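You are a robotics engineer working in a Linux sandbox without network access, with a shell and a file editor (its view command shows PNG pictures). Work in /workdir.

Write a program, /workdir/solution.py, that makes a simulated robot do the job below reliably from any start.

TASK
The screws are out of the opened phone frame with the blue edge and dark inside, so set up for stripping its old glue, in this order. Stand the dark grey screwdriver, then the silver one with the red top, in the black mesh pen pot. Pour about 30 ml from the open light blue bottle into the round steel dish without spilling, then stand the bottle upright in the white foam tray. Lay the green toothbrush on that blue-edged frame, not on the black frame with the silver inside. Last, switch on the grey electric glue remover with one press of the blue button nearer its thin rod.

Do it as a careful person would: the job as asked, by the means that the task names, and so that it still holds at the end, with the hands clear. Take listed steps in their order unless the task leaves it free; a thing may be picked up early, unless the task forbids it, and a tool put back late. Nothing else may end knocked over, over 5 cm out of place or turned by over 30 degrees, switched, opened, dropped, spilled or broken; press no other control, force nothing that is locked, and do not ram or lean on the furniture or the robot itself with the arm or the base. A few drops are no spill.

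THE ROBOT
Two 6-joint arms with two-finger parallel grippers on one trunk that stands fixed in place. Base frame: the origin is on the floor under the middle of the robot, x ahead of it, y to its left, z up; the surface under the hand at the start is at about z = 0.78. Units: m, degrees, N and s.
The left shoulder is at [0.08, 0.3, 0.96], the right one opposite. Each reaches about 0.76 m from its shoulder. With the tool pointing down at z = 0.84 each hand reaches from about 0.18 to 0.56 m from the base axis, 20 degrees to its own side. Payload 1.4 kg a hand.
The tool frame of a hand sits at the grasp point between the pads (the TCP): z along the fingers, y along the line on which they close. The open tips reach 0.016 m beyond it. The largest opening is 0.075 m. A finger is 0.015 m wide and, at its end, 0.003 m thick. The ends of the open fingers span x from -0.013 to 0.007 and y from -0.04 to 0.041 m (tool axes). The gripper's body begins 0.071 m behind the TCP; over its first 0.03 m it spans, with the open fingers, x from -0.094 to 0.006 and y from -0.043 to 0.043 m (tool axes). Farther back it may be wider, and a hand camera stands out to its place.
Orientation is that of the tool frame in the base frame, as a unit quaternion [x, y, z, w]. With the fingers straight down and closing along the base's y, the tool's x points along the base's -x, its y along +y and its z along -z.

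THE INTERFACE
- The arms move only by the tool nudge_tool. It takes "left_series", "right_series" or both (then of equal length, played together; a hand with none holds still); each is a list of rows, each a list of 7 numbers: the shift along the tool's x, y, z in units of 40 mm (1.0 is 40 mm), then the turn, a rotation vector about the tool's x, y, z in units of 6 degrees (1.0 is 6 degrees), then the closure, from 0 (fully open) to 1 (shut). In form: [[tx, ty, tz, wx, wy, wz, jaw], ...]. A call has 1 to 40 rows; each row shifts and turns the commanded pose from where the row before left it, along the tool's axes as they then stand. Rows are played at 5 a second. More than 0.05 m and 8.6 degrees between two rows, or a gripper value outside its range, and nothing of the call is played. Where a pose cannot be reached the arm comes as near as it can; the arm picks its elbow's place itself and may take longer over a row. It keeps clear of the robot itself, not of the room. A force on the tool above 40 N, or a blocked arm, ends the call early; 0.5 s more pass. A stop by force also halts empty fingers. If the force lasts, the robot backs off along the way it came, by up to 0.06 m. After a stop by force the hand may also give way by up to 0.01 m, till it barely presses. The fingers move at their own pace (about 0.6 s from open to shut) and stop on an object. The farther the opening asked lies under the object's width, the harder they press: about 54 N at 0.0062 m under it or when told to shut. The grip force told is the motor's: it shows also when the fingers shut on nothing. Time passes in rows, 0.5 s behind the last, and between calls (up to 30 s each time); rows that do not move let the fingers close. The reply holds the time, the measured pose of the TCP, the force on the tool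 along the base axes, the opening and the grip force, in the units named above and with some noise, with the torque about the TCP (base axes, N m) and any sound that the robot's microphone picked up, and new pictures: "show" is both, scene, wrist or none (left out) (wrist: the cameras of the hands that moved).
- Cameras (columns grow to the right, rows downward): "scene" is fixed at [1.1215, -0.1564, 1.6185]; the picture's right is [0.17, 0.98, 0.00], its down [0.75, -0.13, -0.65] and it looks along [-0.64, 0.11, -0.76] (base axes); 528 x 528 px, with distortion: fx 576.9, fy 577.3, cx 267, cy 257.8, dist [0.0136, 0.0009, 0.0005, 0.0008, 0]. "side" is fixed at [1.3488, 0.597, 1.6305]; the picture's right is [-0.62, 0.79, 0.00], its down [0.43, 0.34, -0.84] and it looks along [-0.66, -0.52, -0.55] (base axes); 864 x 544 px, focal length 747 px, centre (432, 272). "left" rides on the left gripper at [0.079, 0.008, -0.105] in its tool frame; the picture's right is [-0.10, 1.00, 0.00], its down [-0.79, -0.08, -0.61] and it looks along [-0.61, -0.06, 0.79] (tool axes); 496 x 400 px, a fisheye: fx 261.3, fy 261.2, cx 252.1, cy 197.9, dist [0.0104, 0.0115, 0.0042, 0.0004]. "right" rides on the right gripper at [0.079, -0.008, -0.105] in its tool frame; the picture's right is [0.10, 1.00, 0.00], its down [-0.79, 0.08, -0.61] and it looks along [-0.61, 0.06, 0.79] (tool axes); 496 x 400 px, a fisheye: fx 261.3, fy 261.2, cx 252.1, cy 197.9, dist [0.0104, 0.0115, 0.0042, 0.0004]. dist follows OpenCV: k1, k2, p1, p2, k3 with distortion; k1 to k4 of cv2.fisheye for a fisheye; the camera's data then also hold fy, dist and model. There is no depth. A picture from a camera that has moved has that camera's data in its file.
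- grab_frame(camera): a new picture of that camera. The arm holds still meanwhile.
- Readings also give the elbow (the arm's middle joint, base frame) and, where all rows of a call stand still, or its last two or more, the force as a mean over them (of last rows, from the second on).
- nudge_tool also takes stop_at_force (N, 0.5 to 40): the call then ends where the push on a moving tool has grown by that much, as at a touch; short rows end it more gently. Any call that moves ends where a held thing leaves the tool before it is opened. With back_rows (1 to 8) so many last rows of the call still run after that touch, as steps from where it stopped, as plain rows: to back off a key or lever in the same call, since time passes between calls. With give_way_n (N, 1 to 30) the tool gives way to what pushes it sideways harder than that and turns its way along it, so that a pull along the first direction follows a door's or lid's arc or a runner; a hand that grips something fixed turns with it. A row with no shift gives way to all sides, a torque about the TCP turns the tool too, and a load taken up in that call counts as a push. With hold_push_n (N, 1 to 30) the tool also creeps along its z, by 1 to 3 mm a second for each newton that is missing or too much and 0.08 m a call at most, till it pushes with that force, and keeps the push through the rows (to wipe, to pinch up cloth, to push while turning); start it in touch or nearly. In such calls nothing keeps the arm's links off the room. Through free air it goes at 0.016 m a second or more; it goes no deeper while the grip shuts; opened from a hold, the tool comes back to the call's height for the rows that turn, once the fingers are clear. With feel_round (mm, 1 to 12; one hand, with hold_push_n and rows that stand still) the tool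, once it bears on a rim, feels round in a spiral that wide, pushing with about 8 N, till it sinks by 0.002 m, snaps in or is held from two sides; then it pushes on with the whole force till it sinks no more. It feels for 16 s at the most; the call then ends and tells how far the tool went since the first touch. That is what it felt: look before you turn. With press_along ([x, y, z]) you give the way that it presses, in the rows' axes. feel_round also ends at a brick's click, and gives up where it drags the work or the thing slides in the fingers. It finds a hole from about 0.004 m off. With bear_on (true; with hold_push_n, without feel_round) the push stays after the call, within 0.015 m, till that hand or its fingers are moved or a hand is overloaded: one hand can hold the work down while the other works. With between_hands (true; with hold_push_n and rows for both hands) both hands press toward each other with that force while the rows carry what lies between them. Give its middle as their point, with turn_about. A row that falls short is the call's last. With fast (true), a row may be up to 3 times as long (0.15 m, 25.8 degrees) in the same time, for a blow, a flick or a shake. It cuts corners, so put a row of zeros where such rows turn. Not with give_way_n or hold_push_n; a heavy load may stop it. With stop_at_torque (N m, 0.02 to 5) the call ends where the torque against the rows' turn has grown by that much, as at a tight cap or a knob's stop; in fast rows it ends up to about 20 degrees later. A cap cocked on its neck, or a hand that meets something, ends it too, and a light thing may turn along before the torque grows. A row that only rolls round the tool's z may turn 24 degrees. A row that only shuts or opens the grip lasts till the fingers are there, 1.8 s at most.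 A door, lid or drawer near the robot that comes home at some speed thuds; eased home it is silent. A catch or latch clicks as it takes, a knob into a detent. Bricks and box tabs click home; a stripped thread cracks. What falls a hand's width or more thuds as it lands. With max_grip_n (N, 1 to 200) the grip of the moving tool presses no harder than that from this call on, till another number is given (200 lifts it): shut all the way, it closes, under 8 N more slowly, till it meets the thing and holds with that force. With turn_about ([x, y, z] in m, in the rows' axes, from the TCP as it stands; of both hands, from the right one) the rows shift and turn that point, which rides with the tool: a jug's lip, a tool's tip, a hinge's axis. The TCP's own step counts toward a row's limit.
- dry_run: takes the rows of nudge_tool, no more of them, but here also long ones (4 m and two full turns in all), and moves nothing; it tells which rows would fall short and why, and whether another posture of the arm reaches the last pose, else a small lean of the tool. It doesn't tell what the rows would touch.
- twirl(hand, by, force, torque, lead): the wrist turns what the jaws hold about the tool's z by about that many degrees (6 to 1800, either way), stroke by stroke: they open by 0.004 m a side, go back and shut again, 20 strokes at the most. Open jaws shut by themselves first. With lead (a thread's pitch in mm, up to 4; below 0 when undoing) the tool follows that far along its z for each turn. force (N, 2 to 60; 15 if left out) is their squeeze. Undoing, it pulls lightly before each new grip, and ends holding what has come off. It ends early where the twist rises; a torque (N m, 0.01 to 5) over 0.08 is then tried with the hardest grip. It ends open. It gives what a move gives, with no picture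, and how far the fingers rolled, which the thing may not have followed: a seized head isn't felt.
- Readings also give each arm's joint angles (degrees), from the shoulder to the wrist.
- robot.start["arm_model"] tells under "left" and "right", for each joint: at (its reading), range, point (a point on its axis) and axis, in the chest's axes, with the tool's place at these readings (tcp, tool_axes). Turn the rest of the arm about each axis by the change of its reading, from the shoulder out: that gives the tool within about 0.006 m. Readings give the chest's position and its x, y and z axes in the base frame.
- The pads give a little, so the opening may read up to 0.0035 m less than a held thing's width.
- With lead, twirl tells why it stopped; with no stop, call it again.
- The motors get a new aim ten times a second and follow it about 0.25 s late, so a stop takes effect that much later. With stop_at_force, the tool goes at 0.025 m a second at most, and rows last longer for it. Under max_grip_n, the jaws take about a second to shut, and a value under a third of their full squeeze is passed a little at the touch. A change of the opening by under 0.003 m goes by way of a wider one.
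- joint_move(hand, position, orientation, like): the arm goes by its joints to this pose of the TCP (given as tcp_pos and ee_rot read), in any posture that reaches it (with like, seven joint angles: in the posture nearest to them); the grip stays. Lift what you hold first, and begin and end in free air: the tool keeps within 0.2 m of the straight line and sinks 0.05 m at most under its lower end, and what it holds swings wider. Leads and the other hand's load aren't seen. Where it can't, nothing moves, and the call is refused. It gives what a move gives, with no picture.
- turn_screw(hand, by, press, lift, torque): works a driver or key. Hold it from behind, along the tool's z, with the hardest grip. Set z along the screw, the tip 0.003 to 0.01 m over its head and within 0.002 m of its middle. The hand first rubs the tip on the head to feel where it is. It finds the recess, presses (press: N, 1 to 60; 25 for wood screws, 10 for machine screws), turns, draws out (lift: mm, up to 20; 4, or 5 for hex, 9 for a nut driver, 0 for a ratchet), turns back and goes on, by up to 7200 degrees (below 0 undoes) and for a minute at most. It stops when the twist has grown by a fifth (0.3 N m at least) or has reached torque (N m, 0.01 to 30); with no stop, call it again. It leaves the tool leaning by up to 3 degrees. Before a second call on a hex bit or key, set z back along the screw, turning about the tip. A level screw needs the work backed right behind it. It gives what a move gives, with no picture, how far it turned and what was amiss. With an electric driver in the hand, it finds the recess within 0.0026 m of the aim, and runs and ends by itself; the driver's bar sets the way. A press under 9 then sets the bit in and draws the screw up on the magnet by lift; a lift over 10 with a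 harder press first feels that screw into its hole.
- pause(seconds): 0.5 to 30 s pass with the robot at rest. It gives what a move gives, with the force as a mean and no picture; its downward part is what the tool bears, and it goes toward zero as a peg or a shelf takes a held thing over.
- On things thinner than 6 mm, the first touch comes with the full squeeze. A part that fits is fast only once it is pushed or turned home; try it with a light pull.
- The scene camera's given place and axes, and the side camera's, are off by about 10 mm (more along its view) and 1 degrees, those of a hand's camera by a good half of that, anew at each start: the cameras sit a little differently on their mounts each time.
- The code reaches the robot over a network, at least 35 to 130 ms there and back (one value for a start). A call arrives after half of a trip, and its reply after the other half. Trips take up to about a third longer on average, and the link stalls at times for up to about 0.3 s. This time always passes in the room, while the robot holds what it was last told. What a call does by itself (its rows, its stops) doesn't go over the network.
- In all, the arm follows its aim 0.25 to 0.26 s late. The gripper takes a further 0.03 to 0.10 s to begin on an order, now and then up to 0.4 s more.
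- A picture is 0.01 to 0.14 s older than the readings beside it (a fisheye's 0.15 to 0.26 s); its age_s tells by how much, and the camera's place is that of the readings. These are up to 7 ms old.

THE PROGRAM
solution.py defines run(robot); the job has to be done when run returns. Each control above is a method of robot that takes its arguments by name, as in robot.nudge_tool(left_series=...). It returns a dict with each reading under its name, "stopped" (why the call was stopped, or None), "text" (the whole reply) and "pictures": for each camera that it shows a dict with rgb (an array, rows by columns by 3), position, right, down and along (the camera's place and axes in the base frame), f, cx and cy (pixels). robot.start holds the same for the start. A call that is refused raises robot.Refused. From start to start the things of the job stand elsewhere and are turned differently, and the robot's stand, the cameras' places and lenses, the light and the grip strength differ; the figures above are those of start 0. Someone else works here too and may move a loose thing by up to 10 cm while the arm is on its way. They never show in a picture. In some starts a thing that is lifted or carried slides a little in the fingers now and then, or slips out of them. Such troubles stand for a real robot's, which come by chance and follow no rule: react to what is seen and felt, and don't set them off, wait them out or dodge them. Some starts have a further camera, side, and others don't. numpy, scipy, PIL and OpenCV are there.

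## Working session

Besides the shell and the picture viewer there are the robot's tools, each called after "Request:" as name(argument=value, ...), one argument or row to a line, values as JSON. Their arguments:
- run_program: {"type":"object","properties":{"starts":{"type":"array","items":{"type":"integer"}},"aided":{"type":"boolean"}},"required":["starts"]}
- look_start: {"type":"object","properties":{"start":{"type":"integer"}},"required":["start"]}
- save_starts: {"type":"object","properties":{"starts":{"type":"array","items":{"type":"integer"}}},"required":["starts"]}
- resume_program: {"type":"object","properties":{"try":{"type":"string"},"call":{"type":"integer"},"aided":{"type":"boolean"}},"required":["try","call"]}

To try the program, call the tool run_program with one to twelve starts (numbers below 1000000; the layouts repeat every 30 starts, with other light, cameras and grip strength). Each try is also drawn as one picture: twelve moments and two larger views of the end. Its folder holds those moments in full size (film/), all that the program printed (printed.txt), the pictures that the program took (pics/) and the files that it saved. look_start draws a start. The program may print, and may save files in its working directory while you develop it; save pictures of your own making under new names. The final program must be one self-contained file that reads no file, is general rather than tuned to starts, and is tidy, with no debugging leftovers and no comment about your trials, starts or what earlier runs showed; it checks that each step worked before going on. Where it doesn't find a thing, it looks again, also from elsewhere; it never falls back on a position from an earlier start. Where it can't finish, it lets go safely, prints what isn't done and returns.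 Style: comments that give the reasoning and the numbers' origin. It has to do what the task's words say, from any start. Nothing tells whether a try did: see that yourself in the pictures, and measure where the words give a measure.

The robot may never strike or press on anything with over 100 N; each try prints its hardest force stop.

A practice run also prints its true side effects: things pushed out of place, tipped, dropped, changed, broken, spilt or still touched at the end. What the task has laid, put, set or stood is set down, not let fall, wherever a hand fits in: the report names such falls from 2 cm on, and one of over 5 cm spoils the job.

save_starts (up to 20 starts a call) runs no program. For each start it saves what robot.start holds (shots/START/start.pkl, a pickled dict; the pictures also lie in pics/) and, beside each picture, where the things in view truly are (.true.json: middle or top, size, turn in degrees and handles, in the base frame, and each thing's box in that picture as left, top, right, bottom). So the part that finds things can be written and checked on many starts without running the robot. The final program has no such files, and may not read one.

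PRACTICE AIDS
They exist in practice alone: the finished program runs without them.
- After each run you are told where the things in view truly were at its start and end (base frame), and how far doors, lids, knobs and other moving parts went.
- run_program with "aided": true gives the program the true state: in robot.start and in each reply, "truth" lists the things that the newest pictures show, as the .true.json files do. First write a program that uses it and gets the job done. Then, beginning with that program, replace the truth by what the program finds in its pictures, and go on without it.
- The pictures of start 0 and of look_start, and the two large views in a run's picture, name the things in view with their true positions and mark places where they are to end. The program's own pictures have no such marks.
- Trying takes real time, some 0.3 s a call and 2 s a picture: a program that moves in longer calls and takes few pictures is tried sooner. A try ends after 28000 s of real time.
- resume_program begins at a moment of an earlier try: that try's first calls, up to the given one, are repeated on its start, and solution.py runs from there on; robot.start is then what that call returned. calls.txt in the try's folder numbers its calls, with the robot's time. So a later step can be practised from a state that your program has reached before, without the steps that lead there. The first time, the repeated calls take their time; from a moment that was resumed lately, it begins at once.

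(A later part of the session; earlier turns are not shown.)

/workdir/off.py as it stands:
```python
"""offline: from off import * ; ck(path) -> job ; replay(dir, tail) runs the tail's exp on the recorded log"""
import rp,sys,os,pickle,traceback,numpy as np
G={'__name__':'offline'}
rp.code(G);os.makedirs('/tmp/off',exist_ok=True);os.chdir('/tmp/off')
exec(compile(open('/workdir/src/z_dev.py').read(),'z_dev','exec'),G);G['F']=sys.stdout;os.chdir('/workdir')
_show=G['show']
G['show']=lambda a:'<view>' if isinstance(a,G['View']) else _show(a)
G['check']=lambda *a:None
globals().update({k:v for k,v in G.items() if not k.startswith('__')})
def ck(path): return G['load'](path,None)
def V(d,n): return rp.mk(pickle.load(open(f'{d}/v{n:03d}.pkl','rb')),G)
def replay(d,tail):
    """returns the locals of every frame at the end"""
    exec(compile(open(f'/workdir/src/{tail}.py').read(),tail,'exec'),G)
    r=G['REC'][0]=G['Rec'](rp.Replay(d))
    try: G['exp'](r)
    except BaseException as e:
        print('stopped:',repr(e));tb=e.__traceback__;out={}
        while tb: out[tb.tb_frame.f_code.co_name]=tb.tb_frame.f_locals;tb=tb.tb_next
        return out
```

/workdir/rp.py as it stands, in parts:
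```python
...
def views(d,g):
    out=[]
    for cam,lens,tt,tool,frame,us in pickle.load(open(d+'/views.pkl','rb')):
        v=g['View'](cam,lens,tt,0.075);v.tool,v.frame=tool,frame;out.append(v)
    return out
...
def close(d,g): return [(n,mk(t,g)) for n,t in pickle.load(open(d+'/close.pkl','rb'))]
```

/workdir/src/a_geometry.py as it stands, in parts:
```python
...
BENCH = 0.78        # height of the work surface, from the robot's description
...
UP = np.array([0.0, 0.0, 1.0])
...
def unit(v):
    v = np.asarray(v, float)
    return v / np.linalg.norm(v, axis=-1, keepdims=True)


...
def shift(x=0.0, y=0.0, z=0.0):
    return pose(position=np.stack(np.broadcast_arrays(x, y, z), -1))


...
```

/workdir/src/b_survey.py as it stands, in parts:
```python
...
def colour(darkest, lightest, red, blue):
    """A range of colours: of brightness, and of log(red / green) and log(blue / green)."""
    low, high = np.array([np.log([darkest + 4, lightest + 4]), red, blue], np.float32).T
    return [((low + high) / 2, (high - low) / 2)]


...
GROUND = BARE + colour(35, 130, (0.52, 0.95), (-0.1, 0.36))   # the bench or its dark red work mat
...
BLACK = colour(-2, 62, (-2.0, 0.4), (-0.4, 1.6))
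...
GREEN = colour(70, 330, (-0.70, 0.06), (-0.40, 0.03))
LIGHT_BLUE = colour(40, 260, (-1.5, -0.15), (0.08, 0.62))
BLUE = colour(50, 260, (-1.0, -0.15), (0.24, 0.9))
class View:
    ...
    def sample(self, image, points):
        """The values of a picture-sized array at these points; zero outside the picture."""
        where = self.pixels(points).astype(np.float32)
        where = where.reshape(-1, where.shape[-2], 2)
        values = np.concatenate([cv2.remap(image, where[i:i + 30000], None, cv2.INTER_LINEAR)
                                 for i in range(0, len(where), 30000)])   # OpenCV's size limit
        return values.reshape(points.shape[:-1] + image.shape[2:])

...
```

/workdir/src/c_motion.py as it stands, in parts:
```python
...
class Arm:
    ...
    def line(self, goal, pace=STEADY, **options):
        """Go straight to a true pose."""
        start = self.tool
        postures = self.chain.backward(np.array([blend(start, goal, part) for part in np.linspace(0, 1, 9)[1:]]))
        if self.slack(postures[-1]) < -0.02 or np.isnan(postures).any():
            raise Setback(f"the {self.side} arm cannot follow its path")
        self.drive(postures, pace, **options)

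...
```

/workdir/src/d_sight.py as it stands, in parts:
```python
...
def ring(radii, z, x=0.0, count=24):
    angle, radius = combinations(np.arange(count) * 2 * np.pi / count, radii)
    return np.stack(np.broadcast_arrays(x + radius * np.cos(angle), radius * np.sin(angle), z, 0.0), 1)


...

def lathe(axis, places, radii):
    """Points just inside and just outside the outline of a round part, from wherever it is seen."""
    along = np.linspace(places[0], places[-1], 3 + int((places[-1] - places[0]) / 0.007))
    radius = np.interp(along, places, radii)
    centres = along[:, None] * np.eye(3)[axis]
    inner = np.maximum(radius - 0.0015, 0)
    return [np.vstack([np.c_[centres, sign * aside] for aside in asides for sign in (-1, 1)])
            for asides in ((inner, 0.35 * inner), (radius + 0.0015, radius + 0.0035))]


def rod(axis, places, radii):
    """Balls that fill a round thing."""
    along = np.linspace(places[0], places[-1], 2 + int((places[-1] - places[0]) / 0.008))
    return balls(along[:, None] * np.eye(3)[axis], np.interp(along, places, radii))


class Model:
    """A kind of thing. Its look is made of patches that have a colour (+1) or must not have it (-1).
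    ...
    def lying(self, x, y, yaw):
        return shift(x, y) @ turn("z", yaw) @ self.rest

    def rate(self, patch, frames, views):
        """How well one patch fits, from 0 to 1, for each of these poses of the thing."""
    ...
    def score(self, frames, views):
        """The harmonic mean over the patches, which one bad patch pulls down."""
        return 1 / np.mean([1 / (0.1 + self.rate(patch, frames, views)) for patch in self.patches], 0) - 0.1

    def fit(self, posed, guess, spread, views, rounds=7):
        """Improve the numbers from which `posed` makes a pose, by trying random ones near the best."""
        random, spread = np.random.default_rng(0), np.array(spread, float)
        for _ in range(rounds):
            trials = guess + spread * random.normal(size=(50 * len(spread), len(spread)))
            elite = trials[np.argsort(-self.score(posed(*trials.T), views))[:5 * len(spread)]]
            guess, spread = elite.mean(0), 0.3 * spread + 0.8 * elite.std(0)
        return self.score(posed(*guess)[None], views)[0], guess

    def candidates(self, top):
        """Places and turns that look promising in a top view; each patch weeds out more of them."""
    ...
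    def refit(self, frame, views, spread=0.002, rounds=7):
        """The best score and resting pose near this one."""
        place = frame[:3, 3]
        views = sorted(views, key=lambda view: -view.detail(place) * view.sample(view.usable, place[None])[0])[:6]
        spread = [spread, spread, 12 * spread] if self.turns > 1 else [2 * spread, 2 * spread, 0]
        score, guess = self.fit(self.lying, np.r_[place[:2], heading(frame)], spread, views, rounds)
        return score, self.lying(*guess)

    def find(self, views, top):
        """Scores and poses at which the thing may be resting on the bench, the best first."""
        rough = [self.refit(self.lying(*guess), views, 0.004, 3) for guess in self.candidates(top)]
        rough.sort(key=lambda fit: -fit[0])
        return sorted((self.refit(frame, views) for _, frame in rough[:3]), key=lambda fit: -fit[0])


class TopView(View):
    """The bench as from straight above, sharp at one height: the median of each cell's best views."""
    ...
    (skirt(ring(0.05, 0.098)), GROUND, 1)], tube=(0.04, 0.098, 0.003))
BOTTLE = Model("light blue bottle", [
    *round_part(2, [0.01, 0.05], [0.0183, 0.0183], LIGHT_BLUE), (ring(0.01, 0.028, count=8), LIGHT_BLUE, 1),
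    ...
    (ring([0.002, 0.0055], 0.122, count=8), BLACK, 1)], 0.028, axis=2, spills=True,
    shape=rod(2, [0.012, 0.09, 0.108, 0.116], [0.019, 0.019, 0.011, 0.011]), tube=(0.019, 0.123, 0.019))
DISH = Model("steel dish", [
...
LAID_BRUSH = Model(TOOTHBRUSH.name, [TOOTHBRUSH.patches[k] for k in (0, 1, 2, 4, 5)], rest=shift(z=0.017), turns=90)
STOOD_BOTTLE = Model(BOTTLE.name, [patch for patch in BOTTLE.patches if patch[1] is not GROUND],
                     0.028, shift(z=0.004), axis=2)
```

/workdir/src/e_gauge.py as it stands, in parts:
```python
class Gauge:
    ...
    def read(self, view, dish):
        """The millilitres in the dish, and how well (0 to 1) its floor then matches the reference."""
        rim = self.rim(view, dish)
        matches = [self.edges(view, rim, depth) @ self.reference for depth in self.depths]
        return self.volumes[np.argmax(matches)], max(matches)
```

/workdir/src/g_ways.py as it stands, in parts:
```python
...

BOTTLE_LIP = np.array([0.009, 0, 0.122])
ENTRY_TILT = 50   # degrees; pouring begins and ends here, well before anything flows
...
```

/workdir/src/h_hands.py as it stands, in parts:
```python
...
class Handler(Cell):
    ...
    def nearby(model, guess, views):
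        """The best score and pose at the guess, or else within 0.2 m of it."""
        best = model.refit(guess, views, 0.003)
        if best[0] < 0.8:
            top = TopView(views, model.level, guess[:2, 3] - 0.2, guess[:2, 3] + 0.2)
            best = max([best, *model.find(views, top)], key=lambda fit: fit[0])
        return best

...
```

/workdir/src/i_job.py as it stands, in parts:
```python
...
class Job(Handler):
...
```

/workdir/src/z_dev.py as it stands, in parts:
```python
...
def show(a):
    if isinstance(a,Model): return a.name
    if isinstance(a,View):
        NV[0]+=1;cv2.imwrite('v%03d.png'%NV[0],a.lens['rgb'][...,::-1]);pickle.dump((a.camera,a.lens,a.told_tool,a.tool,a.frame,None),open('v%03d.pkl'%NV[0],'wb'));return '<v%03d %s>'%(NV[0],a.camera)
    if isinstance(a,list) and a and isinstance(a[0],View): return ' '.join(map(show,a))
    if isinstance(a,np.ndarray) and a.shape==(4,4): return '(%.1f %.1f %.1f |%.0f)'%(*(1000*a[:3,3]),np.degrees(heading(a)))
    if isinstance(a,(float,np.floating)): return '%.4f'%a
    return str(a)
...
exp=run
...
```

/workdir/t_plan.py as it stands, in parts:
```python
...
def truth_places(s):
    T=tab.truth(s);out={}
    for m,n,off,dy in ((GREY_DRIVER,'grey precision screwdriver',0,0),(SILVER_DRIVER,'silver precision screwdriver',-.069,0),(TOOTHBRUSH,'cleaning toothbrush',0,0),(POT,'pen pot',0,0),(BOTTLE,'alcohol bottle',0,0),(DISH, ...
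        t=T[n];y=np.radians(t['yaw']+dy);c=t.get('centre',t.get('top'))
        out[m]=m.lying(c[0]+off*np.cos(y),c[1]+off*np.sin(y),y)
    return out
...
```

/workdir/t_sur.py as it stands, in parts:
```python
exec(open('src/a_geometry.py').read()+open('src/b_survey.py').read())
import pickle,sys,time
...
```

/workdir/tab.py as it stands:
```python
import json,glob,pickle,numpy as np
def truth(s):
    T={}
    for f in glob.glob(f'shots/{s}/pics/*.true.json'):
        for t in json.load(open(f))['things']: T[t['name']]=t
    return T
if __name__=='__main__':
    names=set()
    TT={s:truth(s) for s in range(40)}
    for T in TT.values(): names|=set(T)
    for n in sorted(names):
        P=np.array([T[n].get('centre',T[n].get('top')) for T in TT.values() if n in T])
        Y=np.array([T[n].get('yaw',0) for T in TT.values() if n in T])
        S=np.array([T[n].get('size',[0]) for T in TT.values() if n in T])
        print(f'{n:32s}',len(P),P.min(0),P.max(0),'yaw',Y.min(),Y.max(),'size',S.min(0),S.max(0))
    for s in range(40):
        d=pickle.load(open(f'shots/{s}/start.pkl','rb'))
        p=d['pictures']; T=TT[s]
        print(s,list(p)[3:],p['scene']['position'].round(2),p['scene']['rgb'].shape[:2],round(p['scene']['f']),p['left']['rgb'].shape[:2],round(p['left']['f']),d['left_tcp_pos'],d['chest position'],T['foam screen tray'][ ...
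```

View /workdir/view/s.png

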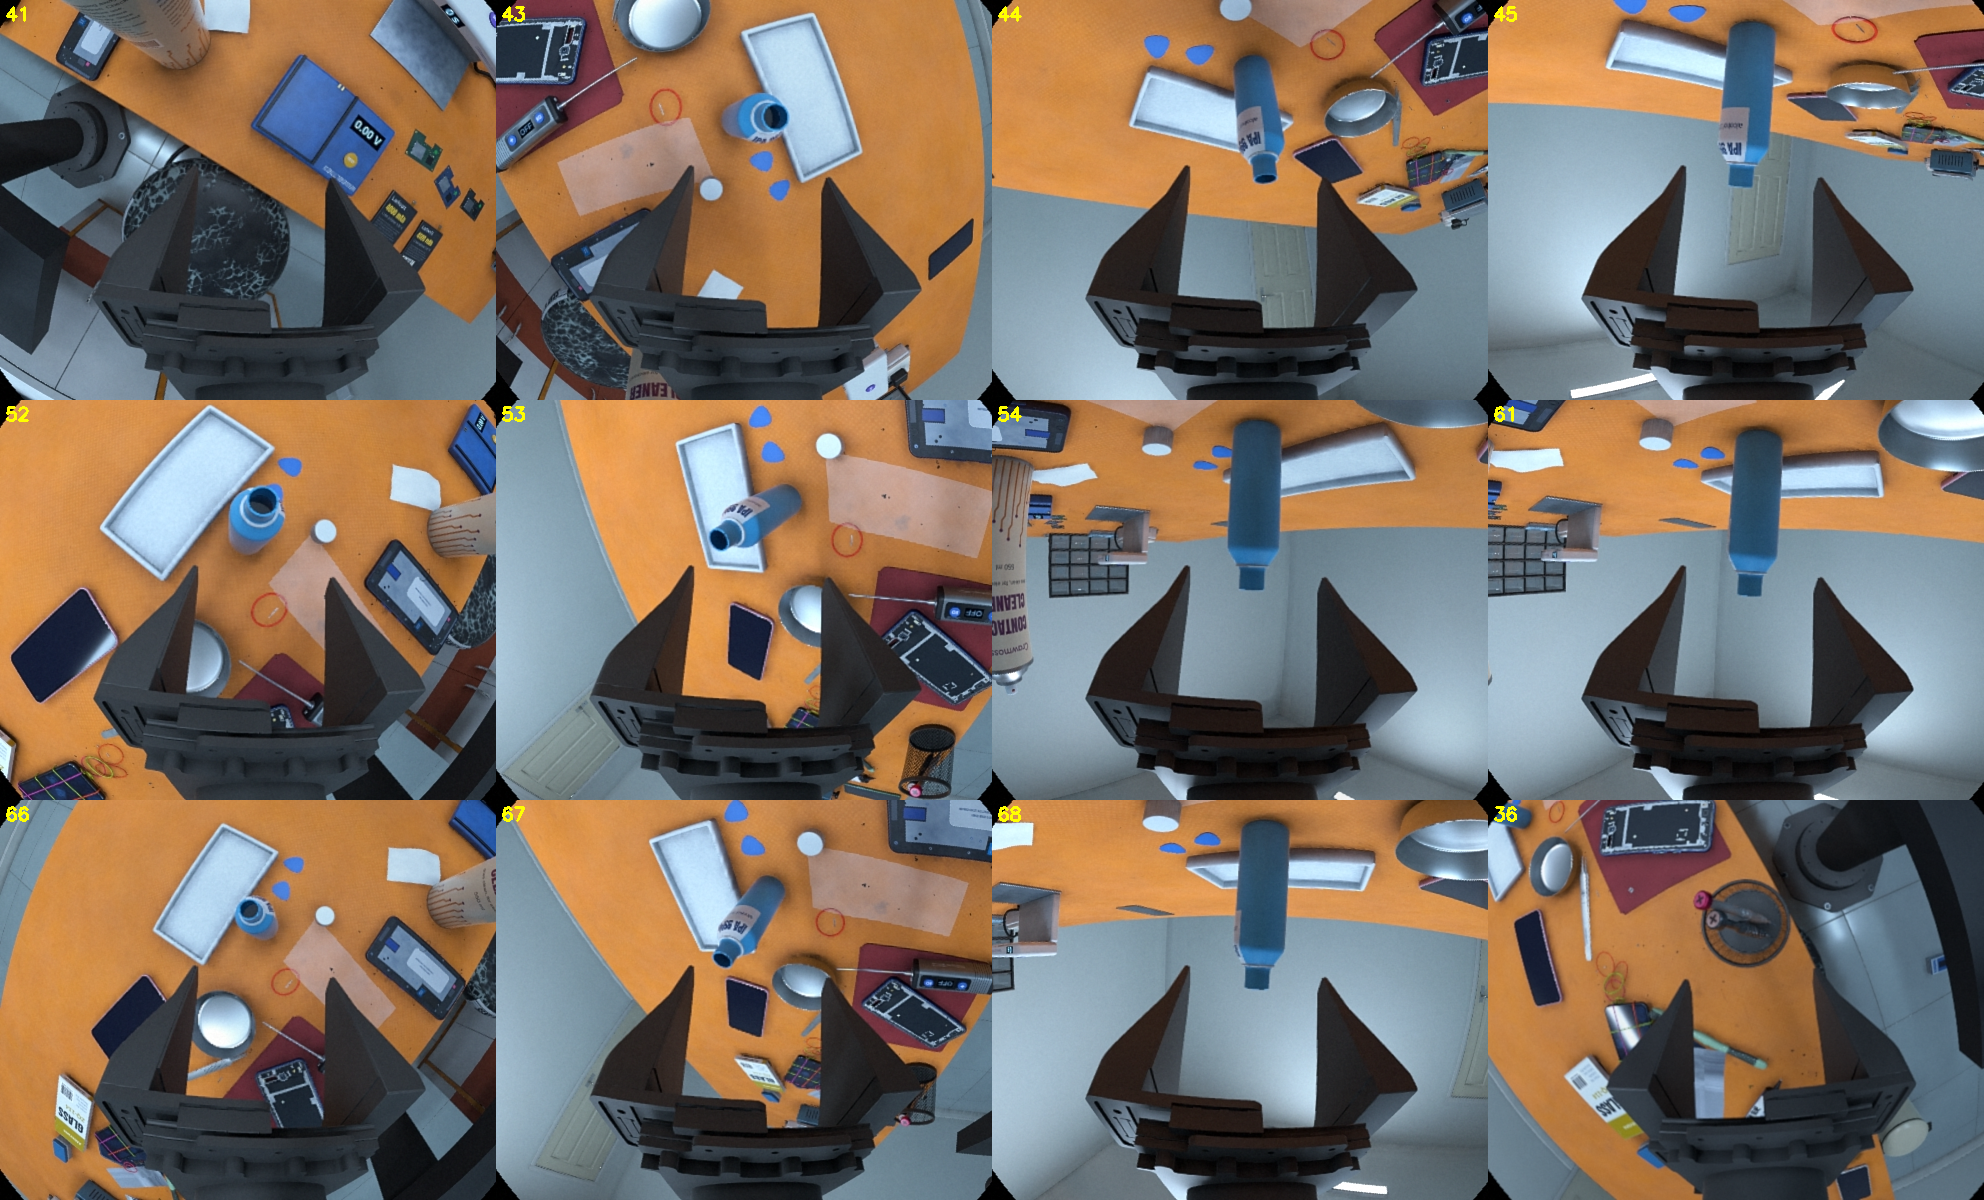

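```bash
cd /workdir && cat > t_bot.py <<'EOF'
from off import *
d='runs/020_start5';ims=[]
for n in (45,54,61,68,44,53):
    v=V(d,n);c=np.array([.641,-.2545,BENCH]);ac=unit(np.cross(UP,c-v.eye))
    a=np.arange(-.035,.035,.00025);z=np.arange(.135,-.02,-.00025)
    pts=c+a[None,:,None]*ac+z[:,None,None]*UP
    im=v.sample(v.smooth,pts).clip(0,255).astype(np.uint8)[...,::-1].copy();t=v.sample(v.tones,pts)
    for zz in np.arange(0,.131,.01): cv2.line(im,(0,int((.135-zz)/.00025)),(15,int((.135-zz)/.00025)),(0,0,0))
    ims.append(im)
    row=t[int((.135-.025)/.00025)];b=np.flatnonzero(row[:,1]<-.3)
    print(n,'eye',v.eye-c,'edges',a[b[0]],a[b[-1]],'body',np.percentile(np.exp(row[b,0])-4,[5,50,95]),np.percentile(row[b,1],[5,50,95]),np.percentile(row[b,2],[5,50,95]),'wall',np.exp(t[30,10,0])-4,t[30,10,1:3],'neck',np.exp(t[80,140,0])-4,t[80,140,1:3])
cv2.imwrite('view/s.png',np.hstack(ims))
v=V(d,41);print('supply',np.exp(v.tones[100,300,0]),v.tones[100,300,1:3]);v=V(d,43);print('pick',np.exp(v.tones[161,265,0]),v.tones[161,265,1:3])
EOF
python3 t_bot.py
```

```text
45 eye [-0.151 -0.118  0.104] edges -0.01824999999999999 0.015750000000000042 body [69.164 73.113 80.215] [-0.579 -0.516 -0.386] [0.233 0.267 0.3  ] wall 145.18626 [-0.145  0.055] neck 67.06586 [-0.786  0.353]
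54 eye [-0.132  0.137  0.106] edges -0.012749999999999984 0.021250000000000047 body [61.67  64.286 72.716] [-0.515 -0.485 -0.391] [0.231 0.248 0.259] wall 148.2639 [-0.129  0.065] neck 55.58923 [-0.789  0.337]
61 eye [-0.168  0.099  0.1  ] edges -0.011499999999999982 0.021500000000000047 body [55.522 58.513 65.932] [-0.46 -0.44 -0.36] [0.182 0.203 0.218] wall 132.66249 [-0.148  0.055] neck 56.829662 [-0.691  0.305]
68 eye [-0.183  0.052  0.097] edges -0.011499999999999982 0.021000000000000046 body [59.271 62.243 69.423] [-0.467 -0.446 -0.359] [0.212 0.226 0.25 ] wall 132.76132 [-0.144  0.066] neck 55.589737 [-0.688  0.292]
44 eye [-0.133 -0.113  0.205] edges -0.010999999999999982 0.019750000000000045 body [65.295 73.109 86.794] [-0.677 -0.595 -0.374] [0.298 0.348 0.377] wall 121.69562 [ 0.395 -0.587] neck 67.33437 [-0.593  0.337]
53 eye [-0.116 -0.056  0.259] edges -0.010749999999999982 0.011500000000000038 body [78.075 79.44  82.903] [-0.453 -0.398 -0.322] [0.242 0.259 0.279] wall 121.58461 [ 0.382 -0.538] neck 23.96057 [-0.887  0.544]
supply 135.61205 [-0.385  0.428]
pick 134.94543 [-0.561  0.532]
```

View /workdir/view/s.png

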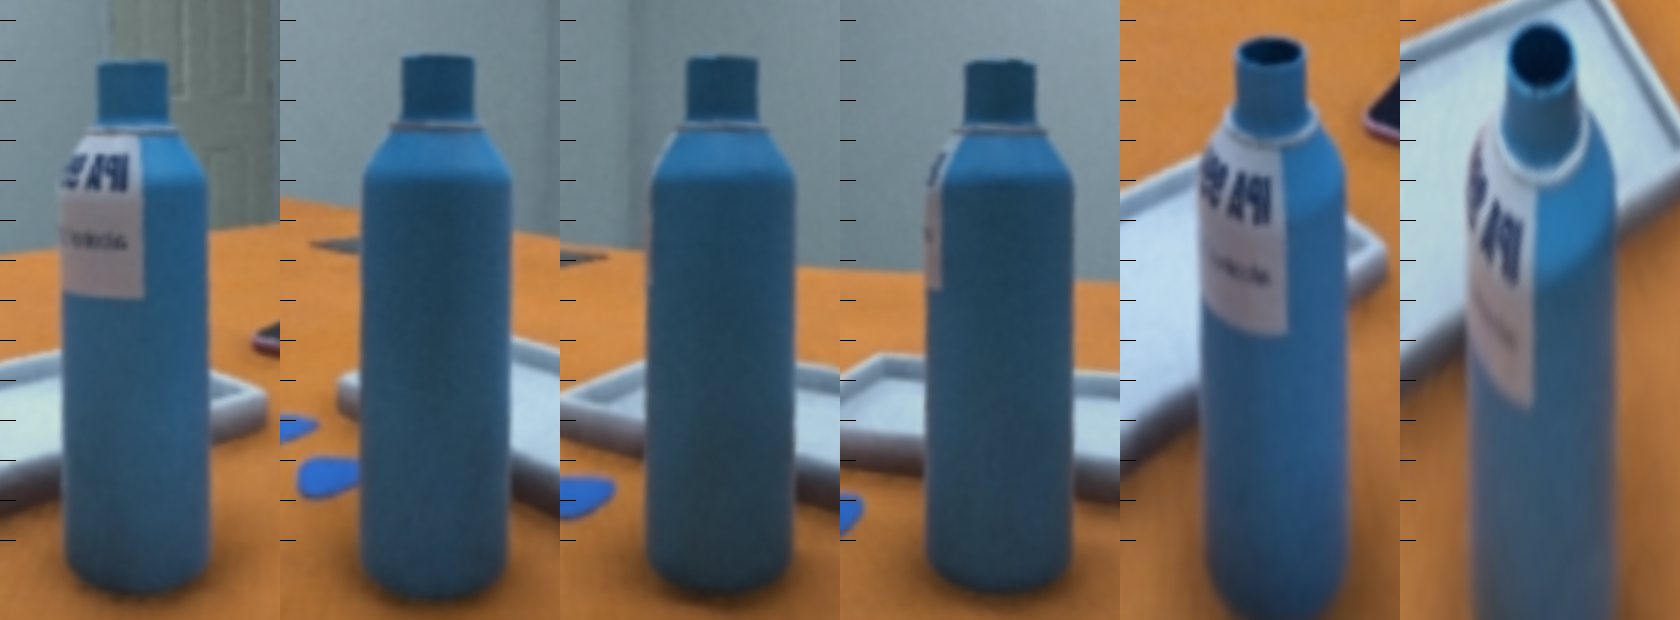

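```bash
cd /workdir && python3 - <<'EOF'
def sub(path, old, new, count=1):
    s=open(path).read(); assert s.count(old)>=1, (path, old); open(path,'w').write(s.replace(old,new,count))
def cut(path, a, b, new=''):
    s=open(path).read(); i=s.index(a); j=s.index(b,i); open(path,'w').write(s[:i]+new+s[j:])
p='src/d_sight.py'
sub(p,'def lathe(','''def opposite(points):
    """Points round the end of an upright thing. It hides half of them, so those across from them may stand in."""
    return np.array([points, points * [-1, -1, 1, 1]]) + [0, 0, 0, 1e-6]   # which makes them an outline


def lathe(''')
cut(p,'BOTTLE = Model(','    shape=rod(2','''# The bottle's label covers one side from 62 mm up. Its neck is black inside.
BOTTLE = Model("light blue bottle", [
    (lathe(2, [0.015, 0.055], [0.0178, 0.0178])[0], LIGHT_BLUE, 1),
    (lathe(2, [0.01, 0.088], [0.0183, 0.0183])[1], LIGHT_BLUE, -1), (ring(0.01, 0.028, count=8), LIGHT_BLUE, 1),
    (ring([0.003, 0.007], 0.118, count=12), LIGHT_BLUE + BLACK, 1), (opposite(ring(0.012, 0.122)), LIGHT_BLUE + BLACK, -1),
    (opposite(ring(0.022, 0.0)), LIGHT_BLUE, -1)], 0.028, axis=2, spills=True,
''')
sub(p,'''STOOD_BOTTLE = Model(BOTTLE.name, [patch for patch in BOTTLE.patches if patch[1] is not GROUND],
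                     0.028, shift(z=0.004), axis=2)''','''STOOD_BOTTLE = Model(BOTTLE.name, BOTTLE.patches, 0.028, shift(z=0.004), axis=2)''')
sub('src/b_survey.py','LIGHT_BLUE = colour(40, 260, (-1.5, -0.15), (0.08, 0.62))','LIGHT_BLUE = colour(22, 260, (-1.3, -0.2), (0.08, 0.62))')
sub(p,'''        random, spread = np.random.default_rng(0), np.array(spread, float)
        for _ in range(rounds):
            trials = guess + spread * random.normal(size=(50 * len(spread), len(spread)))
            elite = trials[np.argsort(-self.score(posed(*trials.T), views))[:5 * len(spread)]]
''','''        random, spread = np.random.default_rng(0), np.array(spread, float)
        first, scale = guess, spread + 1e-9
        for _ in range(rounds):
            trials = guess + spread * random.normal(size=(50 * len(spread), len(spread)))
            # What the pictures leave open stays as it was guessed.
            cost = 0.004 * np.square((trials - first) / scale).sum(1) - self.score(posed(*trials.T), views)
            elite = trials[np.argsort(cost)[:5 * len(spread)]]
''')
sub('src/g_ways.py','BOTTLE_LIP = np.array([0.009, 0, 0.122])','BOTTLE_LIP = np.array([0.009, 0, 0.12])')
EOF
cat > t_bot.py <<'EOF'
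from off import *
import tab,time
R=lambda m,f,vs:[round(float(m.rate(q,f[None],vs)[0]),2) for q in m.patches]
d='runs/020_start5'
for ns in ((43,44),(52,53),(59,60),(66,67),(43,),(44,),(52,),(53,),(45,),(54,),(61,),(68,),(45,54,61,68)):
    vs=[V(d,n) for n in ns];s,f=BOTTLE.refit(BOTTLE.lying(.641,-.2545,0),vs,.003);print(ns,round(s,2),show(f),R(BOTTLE,f,vs))
sets=[(s,rp.views(f'runs/012_start{s}',G)) for s in(0,9,23)]+[(s,rp.views(f'runs/010_start{s}',G)) for s in(13,19)]+[(5,ck(d+'/ck_2.pkl').survey.views),(0,ck('runs/013_start0/ck_stand_grey_driver.pkl').survey.views)]
for s,vs in sets:
    top=TopView(vs,.028,*Job.EXTENT);r=BOTTLE.find(vs,top);print(s,tab.truth(s)['alcohol bottle']['centre'],[(round(a,2),show(f)) for a,f in r],R(BOTTLE,r[0][1],vs))
    r=BOTTLE.find(vs[:1],TopView(vs[:1],.028,*Job.EXTENT));print('   scene only',[(round(a,2),show(f)) for a,f in r])
for s in (0,9,23):
    cl=[v for n,v in rp.close(f'runs/012_start{s}',G) if 'bottle' in n];c=tab.truth(s)['alcohol bottle']['centre']
    a,f=Handler.nearby(BOTTLE,BOTTLE.lying(c[0]+.008,c[1]+.01,0),cl);print(s,round(a,2),show(f),R(BOTTLE,f,cl))
EOF
python3 t_bot.py
```

```text
(43, 44) 0.91 (639.6 -251.7 780.0 |0) [0.83, 0.92, 0.83, 0.96, 0.93, 0.99]
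(52, 53) 0.81 (640.9 -255.0 780.0 |0) [0.53, 0.86, 0.89, 0.94, 0.84, 0.97]
(59, 60) 0.93 (643.5 -252.1 780.0 |0) [0.89, 0.91, 0.95, 0.95, 0.92, 0.99]
(66, 67) 0.88 (640.4 -255.6 780.0 |0) [0.66, 0.92, 0.98, 0.89, 0.95, 0.98]
(43,) 0.86 (644.1 -254.4 780.0 |0) [0.8, 0.83, 0.99, 0.93, 0.76, 0.87]
(44,) 0.94 (639.5 -251.3 780.0 |0) [0.84, 0.92, 0.99, 0.98, 0.96, 0.99]
(52,) 0.85 (640.8 -252.7 780.0 |0) [0.85, 0.7, 0.96, 0.91, 0.86, 0.88]
(53,) 0.8 (636.9 -251.0 780.0 |0) [0.55, 0.92, 0.8, 0.85, 0.85, 0.97]
(45,) 0.97 (641.8 -255.2 780.0 |0) [0.97, 0.95, 0.99, 0.99, 0.92, 0.99]
(54,) 0.95 (642.8 -250.7 780.0 |0) [0.96, 0.91, 0.99, 0.99, 0.88, 0.99]
(61,) 0.94 (643.7 -250.2 780.0 |0) [0.91, 0.92, 0.96, 0.99, 0.88, 0.99]
(68,) 0.95 (642.3 -249.8 780.0 |0) [0.91, 0.92, 0.98, 0.99, 0.89, 0.99]
(45, 54, 61, 68) 0.92 (643.1 -250.4 780.0 |0) [0.89, 0.89, 0.99, 0.98, 0.9, 0.92]
0 [0.619, -0.291, 0.841] [(np.float64(0.93), '(626.4 -274.4 780.0 |0)'), (np.float64(0.59), '(431.9 -666.3 780.0 |0)'), (np.float64(0.56), '(589.7 146.3 780.0 |0)')] [0.76, 0.94, 1.0, 0.93, 0.92, 1.0]
   scene only [(np.float64(0.89), '(629.6 -272.4 780.0 |0)'), (np.float64(0.68), '(651.3 135.5 780.0 |0)'), (np.float64(0.67), '(547.5 425.0 780.0 |0)')]
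9 [0.589, -0.369, 0.841] [(np.float64(0.91), '(575.1 -381.6 780.0 |0)'), (np.float64(0.9), '(569.7 -381.6 780.0 |0)'), (np.float64(0.64), '(770.3 368.7 780.0 |0)')] [0.74, 0.95, 1.0, 0.91, 0.86, 0.99]
   scene only [(np.float64(0.85), '(575.5 -381.3 780.0 |0)'), (np.float64(0.84), '(579.0 -367.4 780.0 |0)'), (np.float64(0.73), '(681.6 262.2 780.0 |0)')]
23 [0.595, -0.338, 0.841] [(np.float64(0.88), '(577.2 -343.1 780.0 |0)'), (np.float64(0.88), '(577.2 -343.2 780.0 |0)'), (np.float64(0.64), '(443.3 -624.4 780.0 |0)')] [0.67, 0.97, 0.92, 0.85, 0.95, 0.99]
   scene only [(np.float64(0.78), '(576.0 -336.9 780.0 |0)'), (np.float64(0.77), '(441.1 -655.3 780.0 |0)'), (np.float64(0.67), '(472.2 -649.5 780.0 |0)')]
13 [0.585, -0.217, 0.841] [(np.float64(0.92), '(585.4 -216.6 780.0 |0)'), (np.float64(0.92), '(584.5 -216.6 780.0 |0)'), (np.float64(0.61), '(714.0 435.4 780.0 |0)')] [0.76, 0.95, 0.99, 0.91, 0.97, 0.99]
   scene only [(np.float64(0.9), '(587.0 -214.5 780.0 |0)'), (np.float64(0.64), '(644.6 305.4 780.0 |0)'), (np.float64(0.62), '(545.7 236.9 780.0 |0)')]
19 [0.633, -0.207, 0.841] [(np.float64(0.87), '(617.6 -202.1 780.0 |0)'), (np.float64(0.63), '(450.7 -664.8 780.0 |0)'), (np.float64(0.62), '(451.5 -647.6 780.0 |0)')] [0.74, 0.94, 0.81, 0.95, 0.83, 0.99]
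   scene only [(np.float64(0.87), '(619.7 -201.1 780.0 |0)'), (np.float64(0.87), '(618.7 -201.3 780.0 |0)'), (np.float64(0.75), '(768.9 376.1 780.0 |0)')]
5 [0.637, -0.267, 0.841] [(np.float64(0.89), '(638.2 -254.2 780.0 |0)'), (np.float64(0.67), '(452.1 -562.8 780.0 |0)'), (np.float64(0.67), '(453.1 -566.5 780.0 |0)')] [0.8, 0.94, 0.99, 0.92, 0.78, 0.99]
   scene only [(np.float64(0.82), '(652.2 -246.1 780.0 |0)'), (np.float64(0.69), '(453.5 -47.5 780.0 |0)'), (np.float64(0.67), '(543.8 -299.4 780.0 |0)')]
0 [0.619, -0.291, 0.841] [(np.float64(0.93), '(627.5 -274.8 780.0 |0)'), (np.float64(0.58), '(434.2 -665.1 780.0 |0)'), (np.float64(0.58), '(433.9 -663.9 780.0 |0)')] [0.78, 0.94, 1.0, 0.92, 0.93, 1.0]
   scene only [(np.float64(0.89), '(630.6 -272.1 780.0 |0)'), (np.float64(0.67), '(647.5 127.0 780.0 |0)'), (np.float64(0.66), '(541.2 426.7 780.0 |0)')]
0 0.87 (633.6 -273.0 780.0 |0) [0.66, 0.92, 0.89, 0.91, 0.96, 0.96]
9 0.83 (575.1 -377.5 780.0 |0) [0.71, 0.86, 0.76, 0.82, 0.94, 0.97]
23 0.84 (583.7 -335.3 780.0 |0) [0.68, 0.9, 0.9, 0.84, 0.83, 0.98]
```

```bash
cd /workdir && ls && cat build.sh && wc -l src/*.py
```

```text
__pycache__
ana.py
ana2.py
boxfit.py
build.sh
crop.py
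dishcrop.py
geo.py
grip.py
gt.pkl
kin.py
mock.py
o0.txt
o1.txt
off.py
p.out
pics
probe.npz
rp.py
runs
sfm.py
sheet.py
shots
solution.py
src
src_old
start0
t_bot.py
t_cal.py
t_chk.py
t_chk2.py
t_close.py
t_col.py
t_dbg.py
t_det.py
t_gauge.py
t_gt.py
t_hand.py
t_kin.py
t_lev.py
t_lev2.py
t_lev3.py
t_ortho.py
t_ov.py
t_plan.py
t_probe.py
t_probe2.py
t_prof.py
t_rect.py
t_sum.py
t_sur.py
t_tip.py
t_tone.py
t_top.py
t_turn.py
t_why.py
tab.py
tab2.py
view
#!/bin/bash
cd /workdir
if [ -n "$1" ]; then cat src/[a-y]_*.py src/z_dev.py src/$1.py > solution.py; else cat src/[a-y]_*.py | grep -v '#D$' > solution.py; fi
python3 -m py_compile solution.py
   195 src/a_geometry.py
   342 src/b_survey.py
   336 src/c_motion.py
   249 src/d_sight.py
    53 src/e_gauge.py
   126 src/f_cell.py
   157 src/g_ways.py
   270 src/h_hands.py
   248 src/i_job.py
    55 src/z_dev.py
     1 src/z_full.py
  2032 total
```

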